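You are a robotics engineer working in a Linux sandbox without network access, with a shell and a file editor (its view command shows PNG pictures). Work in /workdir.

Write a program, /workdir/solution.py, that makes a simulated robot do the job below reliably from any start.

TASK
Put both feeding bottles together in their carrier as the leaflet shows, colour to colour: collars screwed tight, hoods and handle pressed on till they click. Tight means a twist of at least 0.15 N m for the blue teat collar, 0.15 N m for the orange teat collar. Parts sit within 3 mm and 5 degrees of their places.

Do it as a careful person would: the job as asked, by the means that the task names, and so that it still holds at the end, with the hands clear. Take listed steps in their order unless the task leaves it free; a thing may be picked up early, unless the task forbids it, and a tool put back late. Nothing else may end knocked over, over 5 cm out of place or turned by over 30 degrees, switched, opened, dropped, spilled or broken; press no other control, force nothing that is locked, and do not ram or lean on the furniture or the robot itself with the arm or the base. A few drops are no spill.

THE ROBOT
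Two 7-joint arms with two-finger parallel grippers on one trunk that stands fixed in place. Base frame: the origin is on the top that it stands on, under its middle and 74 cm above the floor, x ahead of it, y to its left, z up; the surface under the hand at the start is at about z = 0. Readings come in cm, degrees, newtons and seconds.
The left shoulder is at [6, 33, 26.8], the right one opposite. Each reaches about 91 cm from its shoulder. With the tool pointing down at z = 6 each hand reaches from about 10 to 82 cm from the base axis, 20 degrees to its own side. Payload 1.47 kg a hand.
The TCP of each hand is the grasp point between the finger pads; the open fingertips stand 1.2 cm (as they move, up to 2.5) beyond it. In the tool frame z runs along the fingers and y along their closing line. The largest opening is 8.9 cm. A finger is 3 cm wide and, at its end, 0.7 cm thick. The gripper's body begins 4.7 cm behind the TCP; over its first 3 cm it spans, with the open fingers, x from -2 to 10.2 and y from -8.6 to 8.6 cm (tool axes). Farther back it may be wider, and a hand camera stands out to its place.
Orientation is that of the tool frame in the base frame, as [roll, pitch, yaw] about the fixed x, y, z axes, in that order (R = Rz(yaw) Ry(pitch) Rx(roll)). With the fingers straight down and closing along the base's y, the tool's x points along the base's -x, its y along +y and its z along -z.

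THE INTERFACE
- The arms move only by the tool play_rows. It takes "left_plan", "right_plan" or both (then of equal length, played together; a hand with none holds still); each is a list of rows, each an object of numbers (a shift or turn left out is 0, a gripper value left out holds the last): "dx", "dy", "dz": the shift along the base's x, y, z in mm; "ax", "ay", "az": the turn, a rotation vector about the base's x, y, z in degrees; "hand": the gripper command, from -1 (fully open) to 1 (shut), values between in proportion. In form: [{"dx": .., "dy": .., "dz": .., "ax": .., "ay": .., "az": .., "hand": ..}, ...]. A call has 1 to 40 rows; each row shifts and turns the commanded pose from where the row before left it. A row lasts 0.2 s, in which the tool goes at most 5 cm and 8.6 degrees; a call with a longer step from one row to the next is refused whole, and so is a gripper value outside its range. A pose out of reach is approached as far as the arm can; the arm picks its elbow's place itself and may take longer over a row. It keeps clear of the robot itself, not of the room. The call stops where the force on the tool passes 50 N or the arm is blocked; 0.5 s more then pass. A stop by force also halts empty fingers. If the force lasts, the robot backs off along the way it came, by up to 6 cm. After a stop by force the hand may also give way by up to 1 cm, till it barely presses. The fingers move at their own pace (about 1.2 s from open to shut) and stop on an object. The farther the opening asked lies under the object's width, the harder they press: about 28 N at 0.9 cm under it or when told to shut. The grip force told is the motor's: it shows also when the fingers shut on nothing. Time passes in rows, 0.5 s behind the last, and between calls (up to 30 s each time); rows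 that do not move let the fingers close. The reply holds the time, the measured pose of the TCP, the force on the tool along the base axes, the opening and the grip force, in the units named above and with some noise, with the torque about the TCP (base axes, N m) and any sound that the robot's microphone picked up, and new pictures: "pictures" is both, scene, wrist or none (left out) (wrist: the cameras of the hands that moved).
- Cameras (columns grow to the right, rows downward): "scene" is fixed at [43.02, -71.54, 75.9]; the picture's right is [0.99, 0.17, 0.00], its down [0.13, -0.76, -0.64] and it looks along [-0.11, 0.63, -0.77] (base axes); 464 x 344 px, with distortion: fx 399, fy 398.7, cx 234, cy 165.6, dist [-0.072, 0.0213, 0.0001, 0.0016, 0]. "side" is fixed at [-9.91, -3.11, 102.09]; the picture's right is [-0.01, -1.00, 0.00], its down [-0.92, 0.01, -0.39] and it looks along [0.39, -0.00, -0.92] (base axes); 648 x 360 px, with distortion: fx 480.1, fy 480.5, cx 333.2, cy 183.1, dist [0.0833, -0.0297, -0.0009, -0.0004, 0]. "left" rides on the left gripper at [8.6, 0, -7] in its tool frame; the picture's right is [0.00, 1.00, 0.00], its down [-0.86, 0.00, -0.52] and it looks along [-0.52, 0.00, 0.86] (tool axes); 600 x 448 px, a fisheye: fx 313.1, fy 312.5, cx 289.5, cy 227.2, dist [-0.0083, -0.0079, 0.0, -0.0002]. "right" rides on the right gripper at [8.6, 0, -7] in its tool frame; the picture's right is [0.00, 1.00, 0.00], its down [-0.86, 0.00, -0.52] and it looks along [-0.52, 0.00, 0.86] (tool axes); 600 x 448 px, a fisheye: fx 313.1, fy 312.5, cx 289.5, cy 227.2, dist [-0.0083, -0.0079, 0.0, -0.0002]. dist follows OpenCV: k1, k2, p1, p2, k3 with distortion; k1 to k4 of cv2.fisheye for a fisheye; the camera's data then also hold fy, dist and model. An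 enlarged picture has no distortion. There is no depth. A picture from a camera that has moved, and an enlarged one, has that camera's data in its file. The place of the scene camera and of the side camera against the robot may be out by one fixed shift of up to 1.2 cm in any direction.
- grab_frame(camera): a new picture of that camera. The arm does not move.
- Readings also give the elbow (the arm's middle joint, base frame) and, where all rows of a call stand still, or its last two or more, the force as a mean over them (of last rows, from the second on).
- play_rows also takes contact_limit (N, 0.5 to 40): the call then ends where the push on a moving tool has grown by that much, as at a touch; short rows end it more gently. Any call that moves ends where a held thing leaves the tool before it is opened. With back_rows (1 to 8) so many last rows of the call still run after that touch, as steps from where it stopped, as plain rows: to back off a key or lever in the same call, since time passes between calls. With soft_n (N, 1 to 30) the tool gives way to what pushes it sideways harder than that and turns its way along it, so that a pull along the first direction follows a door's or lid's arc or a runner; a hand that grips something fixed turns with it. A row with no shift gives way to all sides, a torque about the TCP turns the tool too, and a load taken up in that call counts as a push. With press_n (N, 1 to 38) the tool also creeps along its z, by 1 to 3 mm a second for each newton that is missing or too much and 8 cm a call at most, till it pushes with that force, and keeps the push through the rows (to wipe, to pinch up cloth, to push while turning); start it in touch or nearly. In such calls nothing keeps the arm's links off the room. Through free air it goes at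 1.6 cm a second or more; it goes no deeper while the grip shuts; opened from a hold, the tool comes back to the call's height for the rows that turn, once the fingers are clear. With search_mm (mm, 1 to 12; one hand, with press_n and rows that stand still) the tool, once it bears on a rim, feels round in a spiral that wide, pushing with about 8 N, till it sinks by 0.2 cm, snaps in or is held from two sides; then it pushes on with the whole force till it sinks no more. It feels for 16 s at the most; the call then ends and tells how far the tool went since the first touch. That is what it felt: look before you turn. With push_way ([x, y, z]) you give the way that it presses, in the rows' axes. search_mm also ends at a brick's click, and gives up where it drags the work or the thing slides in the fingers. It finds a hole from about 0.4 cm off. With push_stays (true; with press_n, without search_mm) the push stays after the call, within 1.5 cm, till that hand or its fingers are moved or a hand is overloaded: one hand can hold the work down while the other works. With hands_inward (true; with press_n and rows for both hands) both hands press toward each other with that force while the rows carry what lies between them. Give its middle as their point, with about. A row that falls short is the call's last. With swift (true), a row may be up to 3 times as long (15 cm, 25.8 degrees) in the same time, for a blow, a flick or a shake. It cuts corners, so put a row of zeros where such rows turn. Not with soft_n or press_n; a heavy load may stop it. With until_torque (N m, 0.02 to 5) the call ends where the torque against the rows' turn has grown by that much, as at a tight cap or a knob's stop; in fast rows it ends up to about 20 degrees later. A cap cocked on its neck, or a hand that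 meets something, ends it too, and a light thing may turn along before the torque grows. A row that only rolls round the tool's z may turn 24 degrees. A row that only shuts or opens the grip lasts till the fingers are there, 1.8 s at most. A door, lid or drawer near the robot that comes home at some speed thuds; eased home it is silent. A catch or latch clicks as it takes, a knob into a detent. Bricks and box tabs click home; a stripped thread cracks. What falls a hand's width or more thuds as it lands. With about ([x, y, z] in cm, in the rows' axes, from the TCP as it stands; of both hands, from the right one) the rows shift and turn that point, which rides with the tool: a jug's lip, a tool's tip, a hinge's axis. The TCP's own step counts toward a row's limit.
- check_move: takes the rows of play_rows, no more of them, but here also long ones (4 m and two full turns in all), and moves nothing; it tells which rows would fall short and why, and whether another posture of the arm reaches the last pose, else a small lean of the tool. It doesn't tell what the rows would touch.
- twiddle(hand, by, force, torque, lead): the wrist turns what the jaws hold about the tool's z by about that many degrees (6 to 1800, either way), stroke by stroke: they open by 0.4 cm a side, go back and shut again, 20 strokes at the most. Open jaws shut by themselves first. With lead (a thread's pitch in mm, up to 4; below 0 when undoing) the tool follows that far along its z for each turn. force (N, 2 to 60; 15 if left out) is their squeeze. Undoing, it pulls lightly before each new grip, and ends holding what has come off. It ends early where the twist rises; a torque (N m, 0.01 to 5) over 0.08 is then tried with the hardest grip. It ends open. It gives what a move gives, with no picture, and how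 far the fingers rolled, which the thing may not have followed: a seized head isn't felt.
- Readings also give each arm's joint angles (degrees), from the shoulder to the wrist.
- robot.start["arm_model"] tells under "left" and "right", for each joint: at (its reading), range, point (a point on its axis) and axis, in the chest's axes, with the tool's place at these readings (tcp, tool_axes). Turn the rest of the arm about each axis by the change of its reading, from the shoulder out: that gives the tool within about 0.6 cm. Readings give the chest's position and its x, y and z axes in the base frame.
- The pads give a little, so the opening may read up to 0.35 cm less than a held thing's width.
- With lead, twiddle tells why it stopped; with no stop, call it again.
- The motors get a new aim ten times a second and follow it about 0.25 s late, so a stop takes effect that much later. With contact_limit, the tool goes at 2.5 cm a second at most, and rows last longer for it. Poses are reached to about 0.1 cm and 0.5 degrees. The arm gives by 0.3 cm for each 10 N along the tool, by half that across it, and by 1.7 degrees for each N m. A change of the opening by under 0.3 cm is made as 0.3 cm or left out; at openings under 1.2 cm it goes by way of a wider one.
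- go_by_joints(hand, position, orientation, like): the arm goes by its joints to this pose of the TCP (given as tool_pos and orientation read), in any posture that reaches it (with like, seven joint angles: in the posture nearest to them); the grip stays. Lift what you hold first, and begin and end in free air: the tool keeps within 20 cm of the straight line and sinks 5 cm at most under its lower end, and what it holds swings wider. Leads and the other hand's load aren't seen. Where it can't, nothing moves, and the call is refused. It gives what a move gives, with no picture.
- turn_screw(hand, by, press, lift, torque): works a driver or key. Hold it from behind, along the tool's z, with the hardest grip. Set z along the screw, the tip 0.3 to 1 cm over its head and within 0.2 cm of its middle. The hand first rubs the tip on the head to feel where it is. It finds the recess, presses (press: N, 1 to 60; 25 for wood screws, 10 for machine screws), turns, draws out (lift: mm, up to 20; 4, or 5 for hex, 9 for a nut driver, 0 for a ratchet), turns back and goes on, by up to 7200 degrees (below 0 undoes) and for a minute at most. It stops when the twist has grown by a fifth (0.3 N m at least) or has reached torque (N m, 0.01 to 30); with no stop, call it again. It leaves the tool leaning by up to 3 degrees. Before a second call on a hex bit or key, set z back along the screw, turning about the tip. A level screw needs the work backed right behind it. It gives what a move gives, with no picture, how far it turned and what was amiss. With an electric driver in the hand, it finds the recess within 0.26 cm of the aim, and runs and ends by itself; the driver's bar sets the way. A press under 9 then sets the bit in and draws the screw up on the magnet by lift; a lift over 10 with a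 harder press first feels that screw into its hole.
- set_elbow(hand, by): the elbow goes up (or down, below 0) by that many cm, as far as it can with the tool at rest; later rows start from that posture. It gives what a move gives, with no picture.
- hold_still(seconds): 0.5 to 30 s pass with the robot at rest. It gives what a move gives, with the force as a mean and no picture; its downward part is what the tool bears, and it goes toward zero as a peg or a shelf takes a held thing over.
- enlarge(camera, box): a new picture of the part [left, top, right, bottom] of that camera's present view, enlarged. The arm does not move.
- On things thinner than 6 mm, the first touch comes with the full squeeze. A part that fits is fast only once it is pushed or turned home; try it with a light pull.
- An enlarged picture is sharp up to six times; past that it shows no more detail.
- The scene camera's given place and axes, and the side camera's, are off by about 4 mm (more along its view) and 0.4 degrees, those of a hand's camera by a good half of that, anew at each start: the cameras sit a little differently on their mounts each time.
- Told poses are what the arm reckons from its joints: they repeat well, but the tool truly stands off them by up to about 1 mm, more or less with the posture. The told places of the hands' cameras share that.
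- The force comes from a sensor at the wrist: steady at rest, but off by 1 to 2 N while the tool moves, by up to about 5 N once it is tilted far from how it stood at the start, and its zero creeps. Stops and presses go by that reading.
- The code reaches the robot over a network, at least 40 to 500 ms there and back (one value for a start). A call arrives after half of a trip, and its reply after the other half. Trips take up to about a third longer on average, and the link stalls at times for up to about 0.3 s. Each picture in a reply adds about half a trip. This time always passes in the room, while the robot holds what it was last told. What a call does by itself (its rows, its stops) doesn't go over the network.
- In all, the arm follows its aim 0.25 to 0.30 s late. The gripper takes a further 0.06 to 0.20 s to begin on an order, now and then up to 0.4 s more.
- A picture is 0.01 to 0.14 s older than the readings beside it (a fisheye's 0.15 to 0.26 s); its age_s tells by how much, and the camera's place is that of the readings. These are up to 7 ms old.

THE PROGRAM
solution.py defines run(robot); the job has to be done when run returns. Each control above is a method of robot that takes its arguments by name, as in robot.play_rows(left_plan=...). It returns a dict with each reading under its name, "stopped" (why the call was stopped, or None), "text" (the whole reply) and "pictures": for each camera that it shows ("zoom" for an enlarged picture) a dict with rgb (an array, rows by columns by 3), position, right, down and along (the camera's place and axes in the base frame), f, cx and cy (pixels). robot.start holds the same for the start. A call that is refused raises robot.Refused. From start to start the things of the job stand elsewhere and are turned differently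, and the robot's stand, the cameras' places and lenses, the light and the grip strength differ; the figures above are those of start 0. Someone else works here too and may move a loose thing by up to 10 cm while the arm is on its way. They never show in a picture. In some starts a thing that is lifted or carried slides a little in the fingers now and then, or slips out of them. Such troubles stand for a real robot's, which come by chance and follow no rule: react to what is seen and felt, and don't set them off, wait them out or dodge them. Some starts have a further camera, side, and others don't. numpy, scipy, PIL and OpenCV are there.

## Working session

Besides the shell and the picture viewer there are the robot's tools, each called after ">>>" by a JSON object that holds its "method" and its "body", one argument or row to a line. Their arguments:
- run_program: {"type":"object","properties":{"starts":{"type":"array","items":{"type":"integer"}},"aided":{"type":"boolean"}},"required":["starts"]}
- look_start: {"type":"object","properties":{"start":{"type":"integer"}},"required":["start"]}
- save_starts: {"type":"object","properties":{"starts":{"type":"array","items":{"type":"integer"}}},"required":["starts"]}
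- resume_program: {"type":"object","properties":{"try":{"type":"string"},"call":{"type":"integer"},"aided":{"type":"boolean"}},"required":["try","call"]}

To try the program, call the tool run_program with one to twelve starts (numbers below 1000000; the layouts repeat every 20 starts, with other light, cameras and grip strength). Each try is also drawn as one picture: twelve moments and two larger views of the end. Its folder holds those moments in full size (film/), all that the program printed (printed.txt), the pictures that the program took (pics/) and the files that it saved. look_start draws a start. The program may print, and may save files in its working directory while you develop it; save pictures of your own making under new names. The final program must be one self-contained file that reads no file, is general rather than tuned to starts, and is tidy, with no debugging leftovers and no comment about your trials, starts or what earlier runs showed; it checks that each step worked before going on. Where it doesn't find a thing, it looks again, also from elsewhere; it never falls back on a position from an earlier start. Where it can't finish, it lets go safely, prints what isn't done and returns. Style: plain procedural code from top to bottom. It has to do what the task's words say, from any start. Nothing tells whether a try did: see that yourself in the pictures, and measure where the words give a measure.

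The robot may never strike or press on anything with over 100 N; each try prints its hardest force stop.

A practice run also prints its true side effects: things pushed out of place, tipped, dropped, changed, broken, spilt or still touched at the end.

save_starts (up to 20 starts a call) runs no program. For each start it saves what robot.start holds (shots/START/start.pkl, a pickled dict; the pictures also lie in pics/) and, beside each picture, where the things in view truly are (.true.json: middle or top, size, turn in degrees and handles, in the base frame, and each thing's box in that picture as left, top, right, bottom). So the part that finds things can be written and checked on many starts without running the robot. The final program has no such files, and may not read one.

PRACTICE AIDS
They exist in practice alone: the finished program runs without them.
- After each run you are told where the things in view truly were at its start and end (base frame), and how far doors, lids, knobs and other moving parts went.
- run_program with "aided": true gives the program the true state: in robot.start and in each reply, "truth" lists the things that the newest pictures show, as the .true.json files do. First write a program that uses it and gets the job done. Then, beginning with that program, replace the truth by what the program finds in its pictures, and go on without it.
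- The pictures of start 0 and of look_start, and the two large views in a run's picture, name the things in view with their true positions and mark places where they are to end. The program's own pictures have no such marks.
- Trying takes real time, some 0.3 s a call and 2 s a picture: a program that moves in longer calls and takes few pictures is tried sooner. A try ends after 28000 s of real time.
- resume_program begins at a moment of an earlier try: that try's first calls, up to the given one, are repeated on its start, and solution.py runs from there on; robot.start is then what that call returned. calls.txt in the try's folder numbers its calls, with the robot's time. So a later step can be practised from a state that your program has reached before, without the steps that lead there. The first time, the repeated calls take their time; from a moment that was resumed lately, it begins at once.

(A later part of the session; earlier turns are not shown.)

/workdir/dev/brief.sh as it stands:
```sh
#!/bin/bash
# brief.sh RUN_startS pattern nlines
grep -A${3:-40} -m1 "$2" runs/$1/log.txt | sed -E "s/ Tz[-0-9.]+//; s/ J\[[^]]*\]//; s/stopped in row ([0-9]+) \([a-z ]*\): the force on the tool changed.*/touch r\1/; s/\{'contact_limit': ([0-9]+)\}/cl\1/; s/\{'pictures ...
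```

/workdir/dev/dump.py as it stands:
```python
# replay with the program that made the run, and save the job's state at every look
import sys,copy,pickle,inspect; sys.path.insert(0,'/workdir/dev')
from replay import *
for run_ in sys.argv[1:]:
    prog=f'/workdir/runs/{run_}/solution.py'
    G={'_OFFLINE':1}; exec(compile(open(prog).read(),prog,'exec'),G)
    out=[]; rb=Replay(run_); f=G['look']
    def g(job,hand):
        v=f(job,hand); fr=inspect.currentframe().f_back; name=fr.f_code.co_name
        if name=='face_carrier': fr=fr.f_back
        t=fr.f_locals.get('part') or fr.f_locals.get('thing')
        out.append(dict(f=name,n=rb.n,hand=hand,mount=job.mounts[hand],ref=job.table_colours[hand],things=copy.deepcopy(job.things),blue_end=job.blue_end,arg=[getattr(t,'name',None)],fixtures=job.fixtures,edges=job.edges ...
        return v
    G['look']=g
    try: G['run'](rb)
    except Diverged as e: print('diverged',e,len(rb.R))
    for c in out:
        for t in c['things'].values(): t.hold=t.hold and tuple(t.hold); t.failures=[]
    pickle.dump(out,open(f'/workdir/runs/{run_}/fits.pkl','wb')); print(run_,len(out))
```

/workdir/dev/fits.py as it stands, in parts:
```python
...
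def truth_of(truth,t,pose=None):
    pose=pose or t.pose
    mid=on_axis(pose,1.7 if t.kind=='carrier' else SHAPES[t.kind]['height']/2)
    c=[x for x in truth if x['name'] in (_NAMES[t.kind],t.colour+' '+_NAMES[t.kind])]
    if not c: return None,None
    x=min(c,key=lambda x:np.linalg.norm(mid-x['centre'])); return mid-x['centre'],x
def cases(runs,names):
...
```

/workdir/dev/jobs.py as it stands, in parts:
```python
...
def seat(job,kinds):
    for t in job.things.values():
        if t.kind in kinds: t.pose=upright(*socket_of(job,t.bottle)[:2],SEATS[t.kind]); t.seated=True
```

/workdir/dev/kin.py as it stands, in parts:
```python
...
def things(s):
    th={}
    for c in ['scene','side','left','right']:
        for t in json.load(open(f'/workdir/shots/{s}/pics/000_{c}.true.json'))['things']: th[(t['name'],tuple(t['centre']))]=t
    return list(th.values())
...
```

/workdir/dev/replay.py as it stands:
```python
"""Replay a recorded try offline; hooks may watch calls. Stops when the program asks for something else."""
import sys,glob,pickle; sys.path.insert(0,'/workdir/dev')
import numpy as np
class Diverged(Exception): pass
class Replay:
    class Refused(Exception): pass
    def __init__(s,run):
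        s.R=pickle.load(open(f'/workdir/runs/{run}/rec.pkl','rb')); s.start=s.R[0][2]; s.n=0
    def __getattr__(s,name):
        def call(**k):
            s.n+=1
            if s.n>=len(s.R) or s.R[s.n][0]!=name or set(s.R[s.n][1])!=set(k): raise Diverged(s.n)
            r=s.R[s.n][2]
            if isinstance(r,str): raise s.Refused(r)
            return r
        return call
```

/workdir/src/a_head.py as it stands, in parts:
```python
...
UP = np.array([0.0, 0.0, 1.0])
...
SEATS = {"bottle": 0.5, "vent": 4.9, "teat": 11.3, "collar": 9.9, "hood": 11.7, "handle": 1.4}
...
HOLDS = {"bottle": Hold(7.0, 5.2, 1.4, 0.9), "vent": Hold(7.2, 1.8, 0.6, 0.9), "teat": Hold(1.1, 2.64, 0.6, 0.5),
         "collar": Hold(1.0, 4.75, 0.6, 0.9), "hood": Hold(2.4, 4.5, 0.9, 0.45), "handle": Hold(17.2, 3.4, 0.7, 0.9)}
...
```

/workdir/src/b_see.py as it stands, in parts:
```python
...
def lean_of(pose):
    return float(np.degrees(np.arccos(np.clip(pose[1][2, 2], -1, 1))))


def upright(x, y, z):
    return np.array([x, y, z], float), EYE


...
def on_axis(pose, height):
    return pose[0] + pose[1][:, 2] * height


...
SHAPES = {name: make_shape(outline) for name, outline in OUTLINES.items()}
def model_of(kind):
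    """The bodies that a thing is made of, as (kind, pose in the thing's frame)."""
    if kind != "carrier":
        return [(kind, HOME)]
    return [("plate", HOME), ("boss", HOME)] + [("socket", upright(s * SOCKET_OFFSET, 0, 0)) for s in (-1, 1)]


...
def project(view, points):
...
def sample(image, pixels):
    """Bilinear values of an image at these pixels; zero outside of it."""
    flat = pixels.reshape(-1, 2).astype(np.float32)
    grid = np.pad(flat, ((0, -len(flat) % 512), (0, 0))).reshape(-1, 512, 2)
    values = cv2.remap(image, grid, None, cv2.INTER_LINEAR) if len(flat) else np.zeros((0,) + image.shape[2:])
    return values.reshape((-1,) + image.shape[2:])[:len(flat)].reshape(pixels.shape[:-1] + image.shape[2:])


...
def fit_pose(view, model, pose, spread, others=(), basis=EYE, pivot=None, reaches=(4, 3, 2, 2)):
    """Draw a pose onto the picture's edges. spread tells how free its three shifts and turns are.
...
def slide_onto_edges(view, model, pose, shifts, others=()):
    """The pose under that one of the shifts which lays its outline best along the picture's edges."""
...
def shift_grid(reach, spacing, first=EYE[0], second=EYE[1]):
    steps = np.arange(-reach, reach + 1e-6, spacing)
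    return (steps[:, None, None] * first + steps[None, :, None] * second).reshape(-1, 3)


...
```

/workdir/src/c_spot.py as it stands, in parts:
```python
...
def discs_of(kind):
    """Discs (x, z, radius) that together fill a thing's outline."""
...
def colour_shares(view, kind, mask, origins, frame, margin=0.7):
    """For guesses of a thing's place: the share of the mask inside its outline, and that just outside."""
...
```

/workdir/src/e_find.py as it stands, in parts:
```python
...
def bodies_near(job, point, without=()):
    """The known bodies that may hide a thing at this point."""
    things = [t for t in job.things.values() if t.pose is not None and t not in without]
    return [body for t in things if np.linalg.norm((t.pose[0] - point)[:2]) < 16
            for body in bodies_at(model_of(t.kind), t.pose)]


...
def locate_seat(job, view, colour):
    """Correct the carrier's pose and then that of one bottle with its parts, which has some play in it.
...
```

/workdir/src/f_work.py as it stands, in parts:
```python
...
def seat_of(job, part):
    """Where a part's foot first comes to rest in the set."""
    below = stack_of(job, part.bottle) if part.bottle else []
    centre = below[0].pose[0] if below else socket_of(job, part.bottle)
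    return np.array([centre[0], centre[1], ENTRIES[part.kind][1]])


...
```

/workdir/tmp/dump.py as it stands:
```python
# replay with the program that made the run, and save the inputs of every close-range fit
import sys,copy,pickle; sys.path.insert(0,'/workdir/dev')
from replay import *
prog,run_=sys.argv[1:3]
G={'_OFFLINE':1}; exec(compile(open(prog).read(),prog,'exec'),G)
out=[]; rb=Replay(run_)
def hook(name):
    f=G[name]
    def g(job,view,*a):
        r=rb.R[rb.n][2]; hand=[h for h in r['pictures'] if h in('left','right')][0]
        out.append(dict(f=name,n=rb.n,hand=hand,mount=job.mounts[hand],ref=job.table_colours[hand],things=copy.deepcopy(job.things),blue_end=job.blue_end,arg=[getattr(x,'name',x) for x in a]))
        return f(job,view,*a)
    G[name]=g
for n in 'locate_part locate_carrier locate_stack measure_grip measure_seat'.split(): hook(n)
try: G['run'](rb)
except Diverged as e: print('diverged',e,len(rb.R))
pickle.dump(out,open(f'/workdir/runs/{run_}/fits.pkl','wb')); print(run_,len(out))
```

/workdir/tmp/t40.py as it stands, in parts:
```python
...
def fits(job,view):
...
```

>>> {"method": "run_program", "body": {
  "starts": [60,61,62,63,64,65,66,67,68,69],
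  "aided": true
}}

```text
start 60: the program ran to its end; ended at 715 s after 353 calls; force stops 0; side effects: none; picture: runs/031_start60/film.png
truly, at the start (base frame, cm): bottle carrier middle [27.1, -0.2, 1.7], turned -7.0 degrees; blue feeding bottle middle [34.4, 38.5, 5.7], turned -66.0 degrees; vent tube middle [38.5, 31.6, 4.6], turned 114.0 degrees; teat middle [34.5, 21.0, 2.5], turned 114.0 degrees; orange feeding bottle middle [31.3, -44.6, 5.7], turned -95.0 degrees; vent tube middle [40.0, -37.3, 4.6], turned 85.0 degrees; teat middle [32.7, -28.6, 2.5], turned 85.0 degrees; blue teat collar middle [23.4, -42.9, 1.6], turned 85.0 degrees; blue bottle hood middle [21.1, 31.5, 2.7], turned 114.0 degrees; orange teat collar middle [26.7, 18.7, 1.6], turned 114.0 degrees; orange bottle hood middle [24.7, -28.9, 2.7], turned 85.0 degrees; carrier handle middle [39.2, -45.8, 9.7], turned 85.0 degrees; bottle leaflet middle [60.8, -11.7, 13.3], turned -89.0 degrees; green drying tray middle [31.2, 28.4, 3.0], turned -66.0 degrees; purple drying tray middle [32.0, -36.6, 3.0], turned -95.0 degrees
truly, at the end (base frame, cm): bottle carrier middle [27.0, -0.2, 1.7], turned -7.0 degrees; blue feeding bottle middle [21.5, 0.5, 5.8], turned -65.0 degrees; vent tube middle [21.5, 0.6, 8.8], turned -174.0 degrees; teat middle [21.5, 0.6, 13.4], turned 125.0 degrees; orange feeding bottle middle [32.6, -0.9, 5.8], turned 152.0 degrees; vent tube middle [32.6, -0.9, 8.8], turned 73.0 degrees; teat middle [32.6, -0.9, 13.4], turned 72.0 degrees; blue teat collar middle [21.5, 0.5, 11.1], turned -48.0 degrees; blue bottle hood middle [21.5, 0.5, 14.1], turned 114.0 degrees; orange teat collar middle [32.6, -0.9, 11.1], turned -97.0 degrees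; orange bottle hood middle [32.6, -0.9, 14.1], turned 85.0 degrees; carrier handle middle [27.0, -0.2, 10.5], turned 165.0 degrees; purple drying tray middle [32.0, -36.6, 3.0], turned -95.0 degrees; green drying tray middle [31.2, 28.4, 3.0], turned -66.0 degrees

start 61: the program ran to its end; ended at 825 s after 421 calls; force stops 0; side effects: none; picture: runs/031_start61/film.png
truly, at the start (base frame, cm): bottle carrier middle [32.2, 2.7, 1.7], turned 56.0 degrees; blue feeding bottle middle [40.6, 47.7, 5.7], turned -98.0 degrees; vent tube middle [40.5, 39.7, 4.6], turned 82.0 degrees; teat middle [31.5, 32.8, 2.5], turned 82.0 degrees; orange feeding bottle middle [34.8, -35.4, 5.7], turned -94.0 degrees; vent tube middle [43.3, -28.0, 4.6], turned 86.0 degrees; teat middle [36.0, -19.4, 2.5], turned 86.0 degrees; blue teat collar middle [26.9, -33.8, 1.6], turned 86.0 degrees; blue bottle hood middle [25.6, 48.7, 2.7], turned 82.0 degrees; orange teat collar middle [23.8, 34.9, 1.6], turned 82.0 degrees; orange bottle hood middle [27.9, -19.8, 2.7], turned 86.0 degrees; carrier handle middle [42.7, -36.5, 9.7], turned 86.0 degrees; bottle leaflet middle [62.5, 6.0, 13.3], turned -90.0 degrees; green drying tray middle [32.6, 40.7, 3.0], turned -98.0 degrees; purple drying tray middle [35.4, -27.4, 3.0], turned -94.0 degrees
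truly, at the end (base frame, cm): bottle carrier middle [32.0, 2.7, 1.7], turned 52.0 degrees; blue feeding bottle middle [35.4, 7.0, 5.8], turned 27.0 degrees; vent tube middle [35.4, 7.0, 8.8], turned 72.0 degrees; teat middle [35.4, 7.0, 13.4], turned 78.0 degrees; orange feeding bottle middle [28.5, -1.6, 5.8], turned 151.0 degrees; vent tube middle [28.6, -1.7, 8.8], turned 167.0 degrees; teat middle [28.5, -1.6, 13.4], turned 48.0 degrees; blue teat collar middle [35.4, 7.0, 11.1], turned -119.0 degrees; blue bottle hood middle [35.4, 7.0, 14.1], turned 11.0 degrees; orange teat collar middle [28.5, -1.6, 11.1], turned -157.0 degrees; orange bottle hood middle [28.5, -1.6, 14.1], turned -72.0 degrees; carrier handle middle [32.0, 2.7, 10.5], turned 86.0 degrees; green drying tray middle [32.6, 40.7, 3.0], turned -98.0 degrees; purple drying tray middle [35.3, -27.4, 3.0], turned -94.0 degrees

start 62: the program ran to its end; ended at 873 s after 404 calls; force stops 0; side effects: none; picture: runs/031_start62/film.png
truly, at the start (base frame, cm): bottle carrier middle [38.8, -2.5, 1.7], turned -22.0 degrees; blue feeding bottle middle [34.7, 41.8, 5.7], turned -63.0 degrees; vent tube middle [39.2, 35.1, 4.6], turned 117.0 degrees; teat middle [35.6, 24.4, 2.5], turned 117.0 degrees; orange feeding bottle middle [33.3, -38.4, 5.7], turned -102.0 degrees; vent tube middle [42.8, -32.1, 4.6], turned 78.0 degrees; teat middle [36.5, -22.7, 2.5], turned 78.0 degrees; blue teat collar middle [25.7, -35.8, 1.6], turned 78.0 degrees; blue bottle hood middle [21.8, 34.2, 2.7], turned 117.0 degrees; orange teat collar middle [28.0, 21.7, 1.6], turned 117.0 degrees; orange bottle hood middle [28.5, -22.1, 2.7], turned 78.0 degrees; carrier handle middle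 [41.0, -40.5, 9.7], turned 78.0 degrees; green drying tray middle [32.0, 31.5, 3.0], turned -63.0 degrees; bottle leaflet middle [62.5, 1.0, 13.3], turned -90.0 degrees; purple drying tray middle [34.9, -30.5, 3.0], turned -102.0 degrees
truly, at the end (base frame, cm): bottle carrier middle [39.1, -2.7, 1.7], turned -24.0 degrees; blue feeding bottle middle [34.0, -0.5, 5.8], turned 161.0 degrees; vent tube middle [34.0, -0.4, 8.8], turned 0.0 degrees; teat middle [34.0, -0.4, 13.4], turned 108.0 degrees; orange feeding bottle middle [44.3, -5.0, 5.8], turned 158.0 degrees; vent tube middle [44.3, -4.9, 8.8], turned 79.0 degrees; teat middle [44.3, -5.0, 13.4], turned 75.0 degrees; blue teat collar middle [34.0, -0.5, 11.1], turned -84.0 degrees; blue bottle hood middle [34.0, -0.5, 14.2], turned 163.0 degrees; orange teat collar middle [44.3, -5.0, 11.1], turned -104.0 degrees; orange bottle hood middle [44.3, -5.0, 14.1], turned 134.0 degrees; carrier handle middle [39.1, -2.7, 10.5], turned 68.0 degrees; green drying tray middle [32.0, 31.5, 3.0], turned -63.0 degrees; purple drying tray middle [34.9, -30.5, 3.0], turned -102.0 degrees

start 63: the program ran to its end; ended at 883 s after 370 calls; force stops 0; side effects: none; picture: runs/031_start63/film.png
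truly, at the start (base frame, cm): bottle carrier middle [32.4, 13.3, 1.7], turned -4.0 degrees; blue feeding bottle middle [39.2, 55.8, 5.7], turned -78.0 degrees; vent tube middle [41.8, 48.2, 4.6], turned 102.0 degrees; teat middle [35.6, 38.7, 2.5], turned 102.0 degrees; orange feeding bottle middle [32.9, -28.9, 5.7], turned -91.0 degrees; vent tube middle [41.0, -21.1, 4.6], turned 89.0 degrees; teat middle [33.1, -12.9, 2.5], turned 89.0 degrees; blue teat collar middle [24.9, -27.8, 1.6], turned 89.0 degrees; blue bottle hood middle [24.7, 51.8, 2.7], turned 102.0 degrees; orange teat collar middle [27.6, 38.1, 1.6], turned 102.0 degrees; orange bottle hood middle [25.1, -13.8, 2.7], turned 89.0 degrees; carrier handle middle [40.9, -29.6, 9.7], turned 89.0 degrees; bottle leaflet middle [62.4, 12.6, 13.3], turned -89.0 degrees; green drying tray middle [34.0, 46.6, 3.0], turned -78.0 degrees; purple drying tray middle [33.0, -20.9, 3.0], turned -91.0 degrees
truly, at the end (base frame, cm): bottle carrier middle [32.8, 13.8, 1.7], turned -6.0 degrees; blue feeding bottle middle [27.2, 14.5, 5.8], turned -75.0 degrees; vent tube middle [27.3, 14.4, 8.8], turned 175.0 degrees; teat middle [27.2, 14.4, 13.4], turned 125.0 degrees; orange feeding bottle middle [38.4, 13.3, 5.8], turned 168.0 degrees; vent tube middle [38.4, 13.3, 8.8], turned 3.0 degrees; teat middle [38.4, 13.3, 13.4], turned 80.0 degrees; blue teat collar middle [27.2, 14.5, 11.1], turned -173.0 degrees; blue bottle hood middle [27.2, 14.5, 14.1], turned -176.0 degrees; orange teat collar middle [38.4, 13.3, 11.1], turned -103.0 degrees; orange bottle hood middle [38.4, 13.3, 14.2], turned 89.0 degrees; carrier handle middle [32.8, 13.8, 10.5], turned 169.0 degrees; green drying tray middle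 [34.0, 46.6, 3.0], turned -78.0 degrees; purple drying tray middle [33.0, -21.0, 3.0], turned -91.0 degrees

start 64: the program ran to its end; ended at 871 s after 374 calls; force stops 0; side effects: none; picture: runs/031_start64/film.png
truly, at the start (base frame, cm): bottle carrier middle [24.5, 5.6, 1.7], turned 125.0 degrees; blue feeding bottle middle [38.2, 40.9, 5.7], turned -100.0 degrees; vent tube middle [37.8, 32.8, 4.6], turned 80.0 degrees; teat middle [28.6, 26.3, 2.5], turned 80.0 degrees; orange feeding bottle middle [29.2, -41.8, 5.7], turned -81.0 degrees; vent tube middle [35.9, -32.7, 4.6], turned 99.0 degrees; teat middle [26.8, -26.0, 2.5], turned 99.0 degrees; blue teat collar middle [21.1, -42.0, 1.6], turned 99.0 degrees; blue bottle hood middle [23.2, 42.4, 2.7], turned 80.0 degrees; orange teat collar middle [20.9, 28.6, 1.6], turned 80.0 degrees; orange bottle hood middle [19.1, -28.2, 2.7], turned 99.0 degrees; carrier handle middle [37.2, -41.1, 9.7], turned 99.0 degrees; bottle leaflet middle [57.5, 1.0, 13.3], turned -90.0 degrees; green drying tray middle [29.9, 34.1, 3.0], turned -100.0 degrees; purple drying tray middle [28.0, -33.9, 3.0], turned -81.0 degrees
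truly, at the end (base frame, cm): bottle carrier middle [24.3, 5.6, 1.7], turned 122.0 degrees; blue feeding bottle middle [21.4, 10.3, 5.8], turned -112.0 degrees; vent tube middle [21.5, 10.3, 8.8], turned 94.0 degrees; teat middle [21.4, 10.3, 13.4], turned 89.0 degrees; orange feeding bottle middle [27.3, 0.8, 5.8], turned 44.0 degrees; vent tube middle [27.4, 0.9, 8.8], turned 133.0 degrees; teat middle [27.3, 0.8, 13.4], turned 100.0 degrees; blue teat collar middle [21.4, 10.3, 11.1], turned -62.0 degrees; blue bottle hood middle [21.4, 10.3, 14.1], turned 109.0 degrees; orange teat collar middle [27.3, 0.8, 11.1], turned -123.0 degrees; orange bottle hood middle [28.4, 1.6, 14.2], turned 106.0 degrees; carrier handle middle [37.2, -41.2, 9.7], turned 98.0 degrees; green drying tray middle [29.9, 34.2, 3.0], turned -100.0 degrees; purple drying tray middle [28.0, -33.9, 3.0], turned -82.0 degrees
Stopped: the orange hood does not click home. Not done: orange hood, handle.

start 65: the program ran to its end; ended at 1049 s after 504 calls; force stops 0; side effects: none; picture: runs/031_start65/film.png
truly, at the start (base frame, cm): bottle carrier middle [38.7, -7.9, 1.7], turned -29.0 degrees; blue feeding bottle middle [44.1, 36.9, 5.7], turned -99.0 degrees; vent tube middle [43.9, 28.8, 4.6], turned 81.0 degrees; teat middle [34.7, 22.1, 2.5], turned 81.0 degrees; orange feeding bottle middle [32.4, -43.9, 5.7], turned -99.0 degrees; vent tube middle [41.6, -37.3, 4.6], turned 81.0 degrees; teat middle [35.0, -28.1, 2.5], turned 81.0 degrees; blue teat collar middle [24.7, -41.6, 1.6], turned 81.0 degrees; blue bottle hood middle [29.1, 38.2, 2.7], turned 81.0 degrees; orange teat collar middle [27.0, 24.3, 1.6], turned 81.0 degrees; orange bottle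 hood middle [27.0, -27.8, 2.7], turned 81.0 degrees; carrier handle middle [40.3, -45.7, 9.7], turned 81.0 degrees; green drying tray middle [36.0, 30.0, 3.0], turned -99.0 degrees; bottle leaflet middle [62.5, -4.0, 13.3], turned -90.0 degrees; purple drying tray middle [33.7, -36.0, 3.0], turned -99.0 degrees
truly, at the end (base frame, cm): bottle carrier middle [39.2, -7.9, 1.7], turned -30.0 degrees; blue feeding bottle middle [34.4, -5.1, 5.8], turned -106.0 degrees; vent tube middle [34.5, -5.1, 8.8], turned 134.0 degrees; teat middle [34.4, -5.1, 13.4], turned 121.0 degrees; orange feeding bottle middle [44.1, -10.7, 5.8], turned 4.0 degrees; vent tube middle [44.1, -10.7, 8.8], turned 85.0 degrees; teat middle [44.1, -10.6, 13.4], turned -12.0 degrees; blue teat collar middle [34.4, -5.1, 11.1], turned -23.0 degrees; blue bottle hood middle [34.4, -5.1, 14.1], turned -46.0 degrees; orange teat collar middle [44.1, -10.7, 11.1], turned -117.0 degrees; orange bottle hood middle [44.1, -10.7, 14.1], turned 82.0 degrees; carrier handle middle [39.2, -7.9, 10.5], turned 65.0 degrees; purple drying tray middle [33.9, -36.2, 3.0], turned -101.0 degrees; green drying tray middle [35.9, 30.0, 3.0], turned -99.0 degrees

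start 66: the program ran to its end; ended at 895 s after 426 calls; force stops 0; side effects: none; picture: runs/031_start66/film.png
truly, at the start (base frame, cm): bottle carrier middle [31.7, 2.6, 1.7], turned -22.0 degrees; blue feeding bottle middle [41.7, 37.2, 5.7], turned -104.0 degrees; vent tube middle [40.8, 29.2, 4.6], turned 76.0 degrees; teat middle [31.1, 23.3, 2.5], turned 76.0 degrees; orange feeding bottle middle [32.1, -33.8, 5.7], turned -88.0 degrees; vent tube middle [39.8, -25.5, 4.6], turned 92.0 degrees; teat middle [31.5, -17.8, 2.5], turned 92.0 degrees; blue teat collar middle [24.1, -33.0, 1.6], turned 92.0 degrees; blue bottle hood middle [26.8, 39.8, 2.7], turned 76.0 degrees; orange teat collar middle [23.6, 26.2, 1.6], turned 76.0 degrees; orange bottle hood middle [23.6, -19.1, 2.7], turned 92.0 degrees; carrier handle middle [40.1, -34.0, 9.7], turned 92.0 degrees; bottle leaflet middle [61.3, 4.2, 13.3], turned -88.0 degrees; green drying tray middle [33.0, 31.1, 3.0], turned -104.0 degrees; purple drying tray middle [31.8, -25.8, 3.0], turned -88.0 degrees
truly, at the end (base frame, cm): bottle carrier middle [31.9, 2.8, 1.7], turned -22.0 degrees; blue feeding bottle middle [26.7, 4.9, 5.8], turned -104.0 degrees; vent tube middle [26.7, 4.9, 8.8], turned 122.0 degrees; teat middle [26.7, 5.0, 13.4], turned 73.0 degrees; orange feeding bottle middle [37.1, 0.7, 5.8], turned 77.0 degrees; vent tube middle [37.1, 0.7, 8.8], turned -1.0 degrees; teat middle [37.1, 0.7, 13.4], turned 79.0 degrees; blue teat collar middle [26.7, 4.9, 11.1], turned -68.0 degrees; blue bottle hood middle [26.7, 4.9, 14.1], turned 150.0 degrees; orange teat collar middle [37.1, 0.7, 11.1], turned -138.0 degrees; orange bottle hood middle [37.1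, 0.7, 14.1], turned 56.0 degrees; carrier handle middle [31.9, 2.8, 10.5], turned 92.0 degrees; green drying tray middle [33.0, 31.1, 3.0], turned -104.0 degrees; purple drying tray middle [31.9, -25.8, 3.0], turned -88.0 degrees

start 67: the program ran to its end; ended at 991 s after 429 calls; force stops 0; side effects: none; picture: runs/031_start67/film.png
truly, at the start (base frame, cm): bottle carrier middle [27.7, 1.2, 1.7], turned 86.0 degrees; blue feeding bottle middle [38.0, 48.5, 5.7], turned -98.0 degrees; vent tube middle [37.9, 40.5, 4.6], turned 82.0 degrees; teat middle [28.8, 33.7, 2.5], turned 82.0 degrees; orange feeding bottle middle [27.8, -32.7, 5.7], turned -92.0 degrees; vent tube middle [36.1, -25.0, 4.6], turned 88.0 degrees; teat middle [28.4, -16.7, 2.5], turned 88.0 degrees; blue teat collar middle [19.8, -31.3, 1.6], turned 88.0 degrees; blue bottle hood middle [23.0, 49.7, 2.7], turned 82.0 degrees; orange teat collar middle [21.0, 35.8, 1.6], turned 82.0 degrees; orange bottle hood middle [20.4, -17.4, 2.7], turned 88.0 degrees; carrier handle middle [35.7, -33.5, 9.7], turned 88.0 degrees; bottle leaflet middle [56.0, 1.9, 13.3], turned -91.0 degrees; green drying tray middle [30.0, 41.6, 3.0], turned -98.0 degrees
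truly, at the end (base frame, cm): bottle carrier middle [27.8, 1.9, 1.7], turned 86.0 degrees; blue feeding bottle middle [28.2, 7.4, 5.8], turned 154.0 degrees; vent tube middle [28.2, 7.5, 8.8], turned 29.0 degrees; teat middle [30.7, 17.8, 1.1], turned -51.0 degrees; orange feeding bottle middle [27.4, -3.7, 5.8], turned -85.0 degrees; vent tube middle [27.4, -3.7, 8.8], turned 135.0 degrees; teat middle [27.4, -3.7, 13.4], turned 73.0 degrees; blue teat collar middle [28.2, 7.4, 11.1], turned -143.0 degrees; blue bottle hood middle [28.2, 7.4, 14.1], turned 86.0 degrees; orange teat collar middle [27.4, -3.7, 11.1], turned -132.0 degrees; orange bottle hood middle [27.4, -3.7, 14.1], turned 58.0 degrees; carrier handle middle [27.8, 1.9, 10.5], turned -82.0 degrees; green drying tray middle [30.0, 41.6, 3.0], turned -98.0 degrees; purple drying tray middle [28.6, -24.1, 3.0], turned -93.0 degrees

start 68: the program ran to its end; ended at 790 s after 399 calls; force stops 0; side effects: none; picture: runs/031_start68/film.png
truly, at the start (base frame, cm): bottle carrier middle [27.8, 9.7, 1.7], turned 95.0 degrees; blue feeding bottle middle [43.4, 45.4, 5.7], turned -102.0 degrees; vent tube middle [42.8, 37.3, 4.6], turned 78.0 degrees; teat middle [33.3, 31.1, 2.5], turned 78.0 degrees; orange feeding bottle middle [36.6, -31.1, 5.7], turned -73.0 degrees; vent tube middle [41.9, -21.1, 4.6], turned 107.0 degrees; teat middle [31.9, -15.8, 2.5], turned 107.0 degrees; blue teat collar middle [28.6, -32.5, 1.6], turned 107.0 degrees; blue bottle hood middle [28.5, 47.5, 2.7], turned 78.0 degrees; orange teat collar middle [25.7, 33.8, 1.6], turned 78.0 degrees; orange bottle hood middle [24.5, -19.1, 2.7], turned 107.0 degrees; carrier handle middle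 [44.4, -29.2, 9.7], turned 107.0 degrees; bottle leaflet middle [62.5, 6.0, 13.3], turned -90.0 degrees; green drying tray middle [34.9, 39.0, 3.0], turned -102.0 degrees; purple drying tray middle [34.2, -23.4, 3.0], turned -73.0 degrees
truly, at the end (base frame, cm): bottle carrier middle [28.1, 10.1, 1.7], turned 93.0 degrees; blue feeding bottle middle [27.9, 15.7, 5.8], turned -140.0 degrees; vent tube middle [27.9, 15.7, 8.8], turned 85.0 degrees; teat middle [27.9, 15.8, 13.4], turned 78.0 degrees; orange feeding bottle middle [28.4, 4.6, 5.8], turned -37.0 degrees; vent tube middle [28.4, 4.6, 8.8], turned 163.0 degrees; teat middle [28.4, 4.6, 13.4], turned 126.0 degrees; blue teat collar middle [27.9, 15.7, 11.1], turned -23.0 degrees; blue bottle hood middle [27.9, 15.7, 14.1], turned 79.0 degrees; orange teat collar middle [28.4, 4.6, 11.1], turned -145.0 degrees; orange bottle hood middle [28.4, 4.6, 14.1], turned 107.0 degrees; carrier handle middle [28.1, 10.1, 10.5], turned 107.0 degrees; green drying tray middle [34.9, 39.0, 3.0], turned -102.0 degrees; purple drying tray middle [34.2, -23.4, 3.0], turned -73.0 degrees

start 69: the program ran to its end; ended at 756 s after 372 calls; force stops 0; side effects: none; picture: runs/031_start69/film.png
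truly, at the start (base frame, cm): bottle carrier middle [28.9, 6.8, 1.7], turned 139.0 degrees; blue feeding bottle middle [35.1, 43.1, 5.7], turned -89.0 degrees; vent tube middle [36.2, 35.1, 4.6], turned 91.0 degrees; teat middle [28.3, 27.0, 2.5], turned 91.0 degrees; orange feeding bottle middle [28.0, -40.6, 5.7], turned -96.0 degrees; vent tube middle [36.8, -33.5, 4.6], turned 84.0 degrees; teat middle [29.7, -24.7, 2.5], turned 84.0 degrees; blue teat collar middle [20.1, -38.7, 1.6], turned 84.0 degrees; blue bottle hood middle [20.1, 41.8, 2.7], turned 91.0 degrees; orange teat collar middle [20.3, 27.8, 1.6], turned 91.0 degrees; orange bottle hood middle [21.6, -24.8, 2.7], turned 84.0 degrees; carrier handle middle [35.9, -41.9, 9.7], turned 84.0 degrees; bottle leaflet middle [55.8, 7.8, 13.3], turned -86.0 degrees; green drying tray middle [28.2, 35.0, 3.0], turned -89.0 degrees
truly, at the end (base frame, cm): bottle carrier middle [29.3, 6.8, 1.7], turned 137.0 degrees; blue feeding bottle middle [25.2, 10.6, 5.8], turned -97.0 degrees; vent tube middle [25.1, 10.6, 8.8], turned 133.0 degrees; teat middle [25.2, 10.6, 13.4], turned 116.0 degrees; orange feeding bottle middle [33.4, 3.1, 5.8], turned 10.0 degrees; vent tube middle [33.4, 3.0, 8.8], turned 73.0 degrees; teat middle [33.4, 3.0, 13.4], turned 72.0 degrees; blue teat collar middle [25.2, 10.6, 11.1], turned -43.0 degrees; blue bottle hood middle [25.2, 10.6, 14.1], turned 112.0 degrees; orange teat collar middle [33.4, 3.1, 11.1], turned -117.0 degrees; orange bottle hood middle [33.4, 3.1, 14.1], turned 84.0 degrees; carrier handle middle [29.3, 6.8, 10.5], turned 124.0 degrees; green drying tray middle [28.2, 34.9, 3.0], turned -89.0 degrees; purple drying tray middle [28.8, -32.6,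 3.0], turned -96.0 degrees
```

```bash
cd /workdir; python3 dev/summ.py 031 | cut -c1-900
```

```text
031_start60 fetches 11 #112:search | #133:search | twist 0.46 | twist 0.55 | real 1609 cpu 38
031_start61 fetches 17 #34:thud | #35:DROP C blue bottle t90 | #37:reloc | Gl-90/7.00 | Gl-90/10.0 | Gl-75/4.60 | #82:thud | #83:DROP C orange bottle t90 | #85:reloc | Gr-75/7.00 | #140:DROP E blue vent t0 | #160:search | #181:search | twist 0.41 | #252:locate_part collar err [-7.15 -0.3  -0.  ] | #252:= locate_part(orange collar) -> False ERR collar -7.15 -0.30 -0.00 tilt 0/0 | #252:reloc | twist 0.40 | #357:thud | #358:DROP C orange hood t91 | #362:measure_seat hood err [-3.79  5.49 11.85] | #362:= measure_seat(orange hood) -> False ERR hood -3.79 5.49 11.85 tilt 0/91 | #362:locate_part hood err [-3.79  5.49 11.85] | #362:= locate_part(orange hood) -> False ERR hood -3.79 5.49 11.85 tilt 0/91 | #362:reloc | Gr55/2.40 | real 1718 cpu 55
031_start62 fetches 14 #33:thud | #34:DROP C blue bottle t90 | #36:reloc | Gl-90/7.00 | #49: it found no way there; nothing moved | #50:reach | #56:reach | #58:reach | #108:DROP B blue vent t0 | #110:reloc | #146:search | #167:search | twist 0.59 | twist 0.40 | #343:thud | #344:DROP B orange hood t0 | #346:reloc | #389:DROP E handle t0 | real 1813 cpu 46
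031_start63 fetches 12 #71:DROP B orange vent t0 | #73:reloc | #129:search | #150:search | twist 0.50 | #234:search | twist 0.60 | #298:slid blue hood 0.35 | real 1963 cpu 42
031_start64 fetches 11 #112:search | #133:search | #151:DROP D blue collar t0 | twist 0.40 | twist 0.53 | #313:DROP D orange hood t16 | #317:measure_seat hood err [ 0.02  1.08 -0.25] | #317:= measure_seat(orange hood) -> False ERR hood 0.02 1.08 -0.25 tilt 0/16 | #317:locate_part hood err [-0.41 -0.36 -0.4 ] | #320:locate_part hood err [-0.23 -0.12 -0.4 ] | #336:measure_seat hood err [-1.1  -0.69 -0.15] | #336:= measure_seat(orange hood) -> False ERR hood -1.10 -0.69 -0.15 tilt 0/18 | #338:measure_seat hood err [-1.13 -0.7  -1.21] | #373:!! press_home(right orange hood 1) Unfinished('the orange hood does not click ho | real 1953 cpu 39
031_start65 fetches 24 #110:DROP D blue teat t0 | #127:thud | #128:DROP B orange teat t0 | #130:reloc | #149:search | #163:thud | #164:DROP B blue collar t0 | #166:reloc | twist 0.48 | twist 0.55 | #320:thud | #321:DROP C blue hood t0 | #323:reloc | #338:slid blue hood 0.48 | #358:locate_part hood err [-1.6   6.58  0.05] | #358:= locate_part(orange hood) -> False ERR hood -1.60 6.58 0.05 tilt 0/0 | #358:reloc | #370:thud | #371:DROP B orange hood t180 | #373:reloc | Gr-45/2.40 | #386: it found no way there; nothing moved | Gr55/2.40 | #395:locate_part hood err [-0.02 -0.09 -0.62] | Gr65/2.40 | #441:thud | #442:DROP C handle t87 | #446:measure_seat handle err [ 5.94 12.43  9.3 ] | #446:= measure_seat(handle) -> False ERR handle 5.94 12.43 9.30 tilt 0/87 | #446:locate_part handle err [ 5.94 12.43  9.3 ] | #446:= locate_part(handle) -> False ERR handle 5.94 12.43 9.30 tilt 0/87 | #446:reloc
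031_start66 fetches 16 #52:thud | #53:DROP C orange bottle t90 | #55:reloc | Gr55/7.00 | #86:DROP A orange vent t0 | #88:reloc | #121:thud | #122:DROP C blue vent t0 | #124:reloc | Gl55/7.20 | #160:search | #181:search | twist 0.42 | twist 0.59 | #332:DROP E blue hood t0 | #358:thud | #359:DROP C orange hood t91 | #361:reloc | #367:locate_part hood err [0.26 0.55 0.15] | #367:= locate_part(orange hood) -> False ERR hood 0.26 0.55 0.15 tilt 0/91 | #367:reloc | Gr65/2.40 | #372:locate_part hood err [-0.01  0.2  -0.49] | real 1926 cpu 51
031_start67 fetches 15 #52:thud | #53:DROP B orange bottle t90 | #55:reloc | Gr-65/10.0 | #67: the held thing left the tool; the commanded pose is now the measured  | #69:reloc | Gr-90/4.60 | #82: it found no way there; nothing moved | #89:search | #93:slid orange bottle 0.42 | #98:search | #151:thud | #152:DROP C blue teat t0 | #156:measure_seat teat err [ -3.01 -10.58  12.25] | #174:search | twist 0.50 | twist 0.48 | #328:locate_part hood err [-8.28  1.68  0.05] | #328:= locate_part(blue hood) -> False ERR hood -8.28 1.68 0.05 tilt 0/0 | #328:reloc | #396:thud | #397:DROP B handle t0 | #399:reloc | real 2238 cpu 54
031_start68 fetches 13 #52:thud | #53:DROP C orange bottle t90 | #55:reloc | Gr-90/7.00 | #69: it found no way there; nothing moved | #131:search | #151:DROP D orange teat t0 | #167:thud | #168:DROP C blue collar t0 | #170:reloc | #190:search | twist 0.46 | #260:search | twist 0.41 | real 1878 cpu 44
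031_start69 fetches 12 #112:search | #133:search | #152:search | twist 0.51 | #217:DROP E orange collar t0 | twist 0.43 | #283:DROP D blue hood t15 | #287:measure_seat hood err [ 0.8  -0.67 -0.25] | #287:= measure_seat(blue hood) -> False ERR hood 0.80 -0.67 -0.25 tilt 0/15 | real 1741 cpu 43
```

```bash
cd /workdir && dev/brief.sh 031_start67 'DROP . blue teat' 26 190; echo ------; grep -A60 'DROP . orange hood' runs/031_start64/log.txt | tail -62 | sed -E "s/ Tz[-0-9.]+//; s/ J\[[^]]*\]//; s/stopped in row ([0-9]+) \([a-z ]*\): the force on the tool changed.*/touch r\1/; s/, /,/g" | cut -c1-170 | head -48
```

```text
DROP C blue teat [30. 10. 20.] [('teat',[30.7,17.8,1.1],108),('teat',[29.1,-16.1,2.5],0)]
<< put_in(left blue teat) -> False 
  #153 l n2  p[29.7,10.01,20.13] o[14.0,-0.1] F[-0.2,0.1,-0.0] w4.29/0  
  #154 l n2  p[29.67,10.04,21.18] o[14.0,-0.1] F[-0.4,0.3,0.0] w4.29/0  
  #155 l J  p[33.74,7.07,25.03] o[14.9,-1.1] F[-0.1,-0.1,0.1] w4.29/0  
  #156 l n1 PIC p[33.71,7.09,25.01] o[14.9,-1.1] F[-0.4,0.1,-0.0] w4.29/0  
 = locate_carrier() -> True ERR carrier 0.08 0.10 0.00 tilt 0/0
 = locate_seat(blue) -> True ERR bottle 0.09 0.11 0.00 tilt 0/0
 = measure_seat(blue teat) -> True ERR teat -3.01 -10.58 12.25 tilt 0/108
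<< fit_part(blue teat) -> left 
>> fit_part(orange teat)
>> fetch(orange teat)
 = choose_grasp(orange teat) -> (right,(340,0,(1.10,2.64,0.60,0.50))) 
  #157 l J  p[32.91,46.05,32.02] o[0.1,-0.1] F[0.2,0.1,0.1] w4.29/0  
  #158 r n1  p[32.96,-46.0,31.97] o[-0.2,-0.2] F[0.7,-0.1,0.0] w5.09/0  
  #159 r J  p[28.33,-16.55,19.97] o[0.0,-19.9] F[0.8,-0.4,-0.2] w5.09/0  
  #160 r n4  p[28.35,-16.53,9.52] o[0.1,-19.9] F[0.7,-0.4,-0.4] w5.09/0  
  #161 r n1 PIC p[28.35,-16.52,9.53] o[0.0,-19.9] F[0.8,-0.3,-0.1] w5.09/0  
 = locate_part(orange teat) -> True ERR teat -0.05 -0.05 -0.05 tilt 0/0
  #162 r n2  p[29.04,-16.16,8.3] o[0.0,-20.4] F[0.7,-0.3,0.0] w5.09/0  
  #163 r n14 cl5 p[29.05,-16.16,3.31] o[0.1,-19.9] F[1.0,-0.1,0.0] w5.09/0  
  #164 r n1 PIC p[29.07,-16.15,3.33] o[0.0,-19.9] F[1.0,-0.0,0.0] w5.09/0  
 = locate_part(orange teat) -> True ERR teat -0.07 -0.02 -0.05 tilt 0/0
  #165 r n2  p[29.06,-16.15,3.32] o[0.0,-19.9] F[0.9,-0.0,0.0] w2.37/6  
  #166 r n1 PIC p[29.06,-16.15,3.32] o[0.0,-19.9] F[0.9,-0.0,-0.1] w2.37/7  
 = seen_grip(orange teat <[-0.04  0.    2.92] l180.0 h-20>) -> (<[-0.41  0.01  3.2 ] l174.7 h0>,0.85) 
  #167 r n4  p[29.02,-16.17,5.42] o[0.0,-19.9] F[0.8,-0.1,-0.3] w2.37/7  
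------
DROP D orange hood [28.  1. 22.] [('orange bottle hood',[27.4,-0.3,14.3],16)]
<< put_in(right orange hood) -> False 
  #314 t754 r n2  p[27.5,0.63,21.89] o[35.3,0.2] F[-0.5,-0.2,0.4] w6.16/0  
  #315 t755 r n3  p[27.56,0.64,27.79] o[35.2,0.2] F[-0.6,0.0,0.4] w6.16/0  
  #316 t757 r go_by_joints n0  p[32.46,4.03,24.98] o[15.1,32.4] F[0.1,-0.1,0.5] w6.16/0  
  #317 t758 r n1 {'pictures': 'wrist'} p[32.47,3.99,25.0] o[15.0,32.3] F[-0.2,-0.2,0.7] w6.16/0  
 = locate_carrier() -> True ERR carrier 0.03 -0.06 -0.00 tilt 0/0
 = locate_seat(orange) -> True ERR bottle -0.00 -0.00 0.00 tilt 0/0
 = measure_seat(orange hood) -> False ERR hood 0.02 1.08 -0.25 tilt 0/16
 = settle_askew(hood <[27.42  0.78 11.7 ] l0.0 h0> ((plate,<[24.43  5.54 -0.  ] l0.0 h122>),(boss,<[24.43  5.54 -0.  ] l0.0 h122>),(socket,<[27.41  0.8   -> (<[26.85 -0.1
 = locate_part(orange hood) -> True ERR hood -0.41 -0.36 -0.40 tilt 14/16
>> fetch(orange hood)
 = choose_grasp(orange hood) -> (right,(30,0,(2.40,4.50,0.90,0.45))) 
  #318 t762 r n1  p[32.47,3.99,24.99] o[15.0,32.3] F[-0.3,-0.2,0.7] w6.95/0  
  #319 t763 r go_by_joints n0  p[27.04,-0.99,22.96] o[-3.7,28.2] F[-0.4,-0.5,0.6] w6.95/0  
  #320 t765 r n1 {'pictures': 'wrist'} p[27.08,-0.99,22.98] o[-3.7,28.2] F[-0.3,-0.4,0.7] w6.95/0  
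 = locate_part(orange hood) -> True ERR hood -0.23 -0.12 -0.40 tilt 14/16
  #321 t766 r n2  p[27.24,-0.74,21.71] o[-3.6,28.2] F[-0.3,-0.3,0.9] w6.95/0  
  #322 t771 r n17 {'contact_limit': 5} p[27.24,-0.78,15.25] o[-3.6,28.2] F[-0.4,-0.2,0.5] w6.95/0  
  #323 t772 r n1 {'pictures': 'wrist'} p[27.25,-0.78,15.27] o[-3.7,28.2] F[-0.5,-0.3,0.6] w6.95/0  
 = settle_askew(hood <[27.04  0.13 11.62] l14.0 h-76> ((plate,<[24.43  5.54 -0.  ] l0.0 h122>),(boss,<[24.43  5.54 -0.  ] l0.0 h122>),(socket,<[27.41  0. -> (<[26.82 -0.0
 = locate_part(orange hood) -> True ERR hood -0.21 -0.19 -0.15 tilt 14/16
  #324 t774 r n2 {'contact_limit': 5} p[27.41,-0.77,15.58] o[3.4,29.5] F[-0.5,-0.2,0.6] w6.95/0  
  #325 t776 r n2  p[27.4,-0.76,15.58] o[3.4,29.5] F[-0.4,-0.1,0.7] w4.48/16  
  #326 t778 r n1 {'pictures': 'wrist'} p[27.4,-0.76,15.58] o[3.4,29.5] F[-0.4,-0.1,0.7] w4.48/16  
 = seen_grip(orange hood <[0.04 0.   3.81] l179.8 h30>) -> (<[0.68 0.02 3.88] l164.8 h-179>,0.69) 
  #327 t780 r n3  p[27.4,-0.74,17.64] o[3.4,29.5] F[-0.6,-0.3,0.2] w4.48/16  
<< fetch(orange hood) -> right 
>> put_in(right orange hood)
>> aim(right orange hood)
  #328 t781 r n2  p[27.39,-0.79,24.47] o[3.4,29.5] F[-0.6,-0.2,0.6] w4.48/16  
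  #329 t782 r go_by_joints n0  p[27.37,0.86,24.54] o[0.3,30.1] F[-0.4,-0.1,0.6] w4.48/16  
  #330 t784 r n2  p[27.3,0.65,21.33] o[0.2,30.1] F[-0.5,-0.1,0.7] w4.48/16  
  #331 t785 r n1 {'pictures': 'wrist'} p[27.31,0.67,21.37] o[0.2,30.1] F[-0.3,-0.1,0.6] w4.48/16  
 = seen_grip(orange hood <[0.68 0.02 3.88] l164.8 h-179>) -> (<[0.71 0.02 3.95] l165.4 h-177>,0.74) 
 = measure_grip(orange hood) -> 0.00 ERR hood -0.26 -0.12 -0.09 tilt 0/11
 = locate_carrier() -> True ERR carrier 0.04 -0.05 -0.00 tilt 0/0
 = locate_seat(orange) -> True ERR bottle 0.00 0.01 0.00 tilt 0/0
  #332 t787 r n2  p[27.43,0.85,20.42] o[0.2,30.1] F[-0.6,-0.1,0.6] w4.48/16  
<< aim(right orange hood) -> 30 
  #333 t791 r n14 {'contact_limit': 4} p[27.44,0.9,15.95] o[-0.2,29.6] F[-0.4,0.0,0.7] w4.48/16 STOP touch r14
<< put_in(right orange hood) -> True 
  #334 t792 r n2  p[27.46,0.92,15.98] o[-0.2,29.6] F[-0.6,0.0,0.6] w6.12/0  
  #335 t794 r n3  p[27.42,0.9,22.36] o[-0.2,29.6] F[-0.3,0.0,0.4] w6.12/0  
  #336 t795 r n1 {'pictures': 'wrist'} p[27.43,0.91,22.35] o[-0.2,29.6] F[-0.4,-0.1,0.5] w6.12/0  
 = locate_carrier() -> True ERR carrier -0.00 -0.08 -0.00 tilt 0/0
 = locate_seat(orange) -> True ERR bottle -0.03 -0.02 0.00 tilt 0/0
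 = measure_seat(orange hood) -> False ERR hood -1.10 -0.69 -0.15 tilt 0/18
```

```bash
cd /workdir && export OMP_NUM_THREADS=1 && (for r in 031_start6{1,4,5,7,9} 029_start12{2,3,4}; do echo $r; done | xargs python3 dev/dump.py & for r in 029_start1{25,26,27,29,30,31,32,33} 031_start68; do echo $r; done | xargs python3 dev/dump.py; wait) 2>&1 | tr '\n' ' '
```

```text
029_start125 71 029_start126 73 029_start127 72 029_start129 74 029_start130 71 029_start131 72 029_start132 73 029_start133 74 031_start68 78 031_start61 86 Stopped: the orange hood does not click home. Not done: orange hood, handle. 031_start64 74 031_start65 103 031_start67 84 031_start69 76 029_start122 71 029_start123 71 029_start124 71 
```

```bash
cd /workdir && cat > tmp/t53.py <<'E'
import sys; sys.path.insert(0,'/workdir/dev')
from fits import *
from multiprocessing import Pool
import os
NEXT={'bottle':'vent','vent':'teat','teat':'collar','collar':'hood'}
def feats(job,v,part):
    model, others = model_of(part.kind), bodies_near(job, seat_of(job,part), [part])
    pose = upright(*seat_of(job, part))
    pose = slide_onto_edges(v, model, pose, np.outer(np.arange(-1.2, 1.2, 0.05), UP), others)[0]
    pose, support = fit_pose(v, model, pose, [0.05, 0.05, 0.5, 1, 1, 0], others)
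    inside=colour_shares(v,part.kind,v['masks'][part.colour],pose[0][None],pose[1])[0][0]
    discs=discs_of(part.kind); top=sample(v['masks'][part.colour],project(v,on_axis(pose,0.8*SHAPES[part.kind]['height'])+shift_grid(0.3,0.3))).mean()
    return support,inside,top,pose[0][2]-SEATS[part.kind],lean_of(pose)
def one(run):
    out=[]
    for c,job,v in cases([run],['fit_part','face_carrier']):
        if c['arg'][0] is None: continue
        part=job.things[c['arg'][0]]
        if not locate_seat(job,v,part.bottle): continue
        good=True
        if v['truth']:
            e,x=truth_of(v['truth'],part,upright(*seat_of(job,part)))
            good=e is not None and np.hypot(*e[:2])<0.45 and abs(e[2])<1 and x['tilt']<6
        out.append((part.kind,'pos' if good else 'bad',run,c['n'],c['f'],feats(job,v,part)))
        if good:
            part.pose=upright(*seat_of(job,part)[:2],SEATS[part.kind]); part.seated=True
            if part.kind in NEXT:
                nxt=job.things[part.bottle+' '+NEXT[part.kind]]
                out.append((nxt.kind,'neg',run,c['n'],c['f'],feats(job,v,nxt)))
            if part.name=='blue bottle': out.append(('bottle','neg',run,c['n'],c['f'],feats(job,v,job.things['orange bottle'])))
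            if part.name=='orange hood': out.append(('handle','neg',run,c['n'],c['f'],feats(job,v,job.things['handle'])))
    return out
if __name__=='__main__':
    runs=[d.split('/')[-2] for d in sorted(glob.glob('/workdir/runs/0[23]*/fits.pkl')) if int(d.split('/')[-2][:3])>=27 and os.path.getsize(d)>1000]
    R=sum(Pool(2).map(one,runs),[]); pickle.dump(R,open('/workdir/tmp/seat.pkl','wb'))
    for k in HOLDS:
        for lab in ('pos','neg'):
            a=np.array([r[5] for r in R if r[:2]==(k,lab)])
            print(k,lab,len(a),'min',a.min(0),'med',np.median(a,0),'max',a.max(0))
        for r in R:
            if r[:2]==(k,'bad'): print('   ',r[1:5],np.array(r[5]))
E
OMP_NUM_THREADS=1 python3 tmp/t53.py
```

```text
bottle pos 48 min [ 0.53  0.55  0.   -1.15  0.07] med [0.85 0.92 1.   0.06 0.38] max [0.91 1.   1.   0.13 0.87]
bottle neg 24 min [ 0.    0.    0.   -1.33  0.  ] med [ 0.24  0.    0.   -0.6   0.5 ] max [0.42 0.   0.   1.23 1.37]
vent pos 48 min [ 0.69  0.58  1.   -0.06  0.02] med [0.79 0.78 1.   0.   0.26] max [0.87 0.81 1.   0.09 0.56]
vent neg 48 min [ 0.29  0.    0.   -1.49  0.26] med [0.58 0.   0.   0.02 0.93] max [0.66 0.   0.   1.17 1.28]
teat pos 47 min [ 0.64  0.97  0.89 -0.16  0.04] med [ 0.79  1.    1.   -0.02  0.39] max [0.94 1.   1.   0.12 0.99]
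teat neg 48 min [ 0.29  0.    0.   -0.68  0.17] med [ 0.44  0.03  0.11 -0.37  0.87] max [ 0.53  0.08  0.33 -0.22  2.01]
    ('bad', '031_start67', 156, 'face_carrier') [ 0.48  0.01  0.   -0.35  0.32]
collar pos 48 min [0.79 0.67 0.   0.56 0.33] med [0.9  0.75 0.   0.63 0.69] max [0.98 0.91 0.   0.66 1.13]
collar neg 47 min [ 0.16  0.12  0.   -1.14  0.33] med [ 0.33  0.37  0.   -0.82  1.56] max [0.46 0.45 0.   0.58 2.69]
hood pos 47 min [ 0.74  0.89  0.89 -0.02  0.08] med [0.92 0.98 1.   0.09 0.72] max [1.   1.   1.   0.22 1.51]
hood neg 48 min [ 0.15  0.41  0.   -1.36  0.04] med [ 0.34  0.51  0.   -1.16  0.62] max [0.5  0.64 0.35 0.34 1.58]
    ('bad', '031_start61', 362, 'face_carrier') [ 0.24  0.23  0.   -0.19  0.18]
    ('bad', '031_start64', 317, 'face_carrier') [ 0.38  0.86  1.   -0.11  0.08]
    ('bad', '031_start64', 336, 'fit_part') [ 0.35  0.89  1.   -1.07  0.61]
    ('bad', '031_start64', 338, 'face_carrier') [ 0.8   0.92  1.   -1.06  0.23]
    ('bad', '031_start69', 287, 'face_carrier') [ 0.23  0.81  1.   -0.37  0.23]
handle pos 23 min [0.69 1.   1.   0.11 0.02] med [0.83 1.   1.   0.17 0.13] max [0.91 1.   1.   0.21 0.31]
handle neg 23 min [ 0.07  0.    0.   -1.18  0.15] med [ 0.2   0.26  0.   -0.29  0.55] max [0.32 0.46 1.   1.29 2.65]
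    ('bad', '031_start65', 446, 'face_carrier') [ 0.19  0.28  0.67 -0.64  0.52]
```

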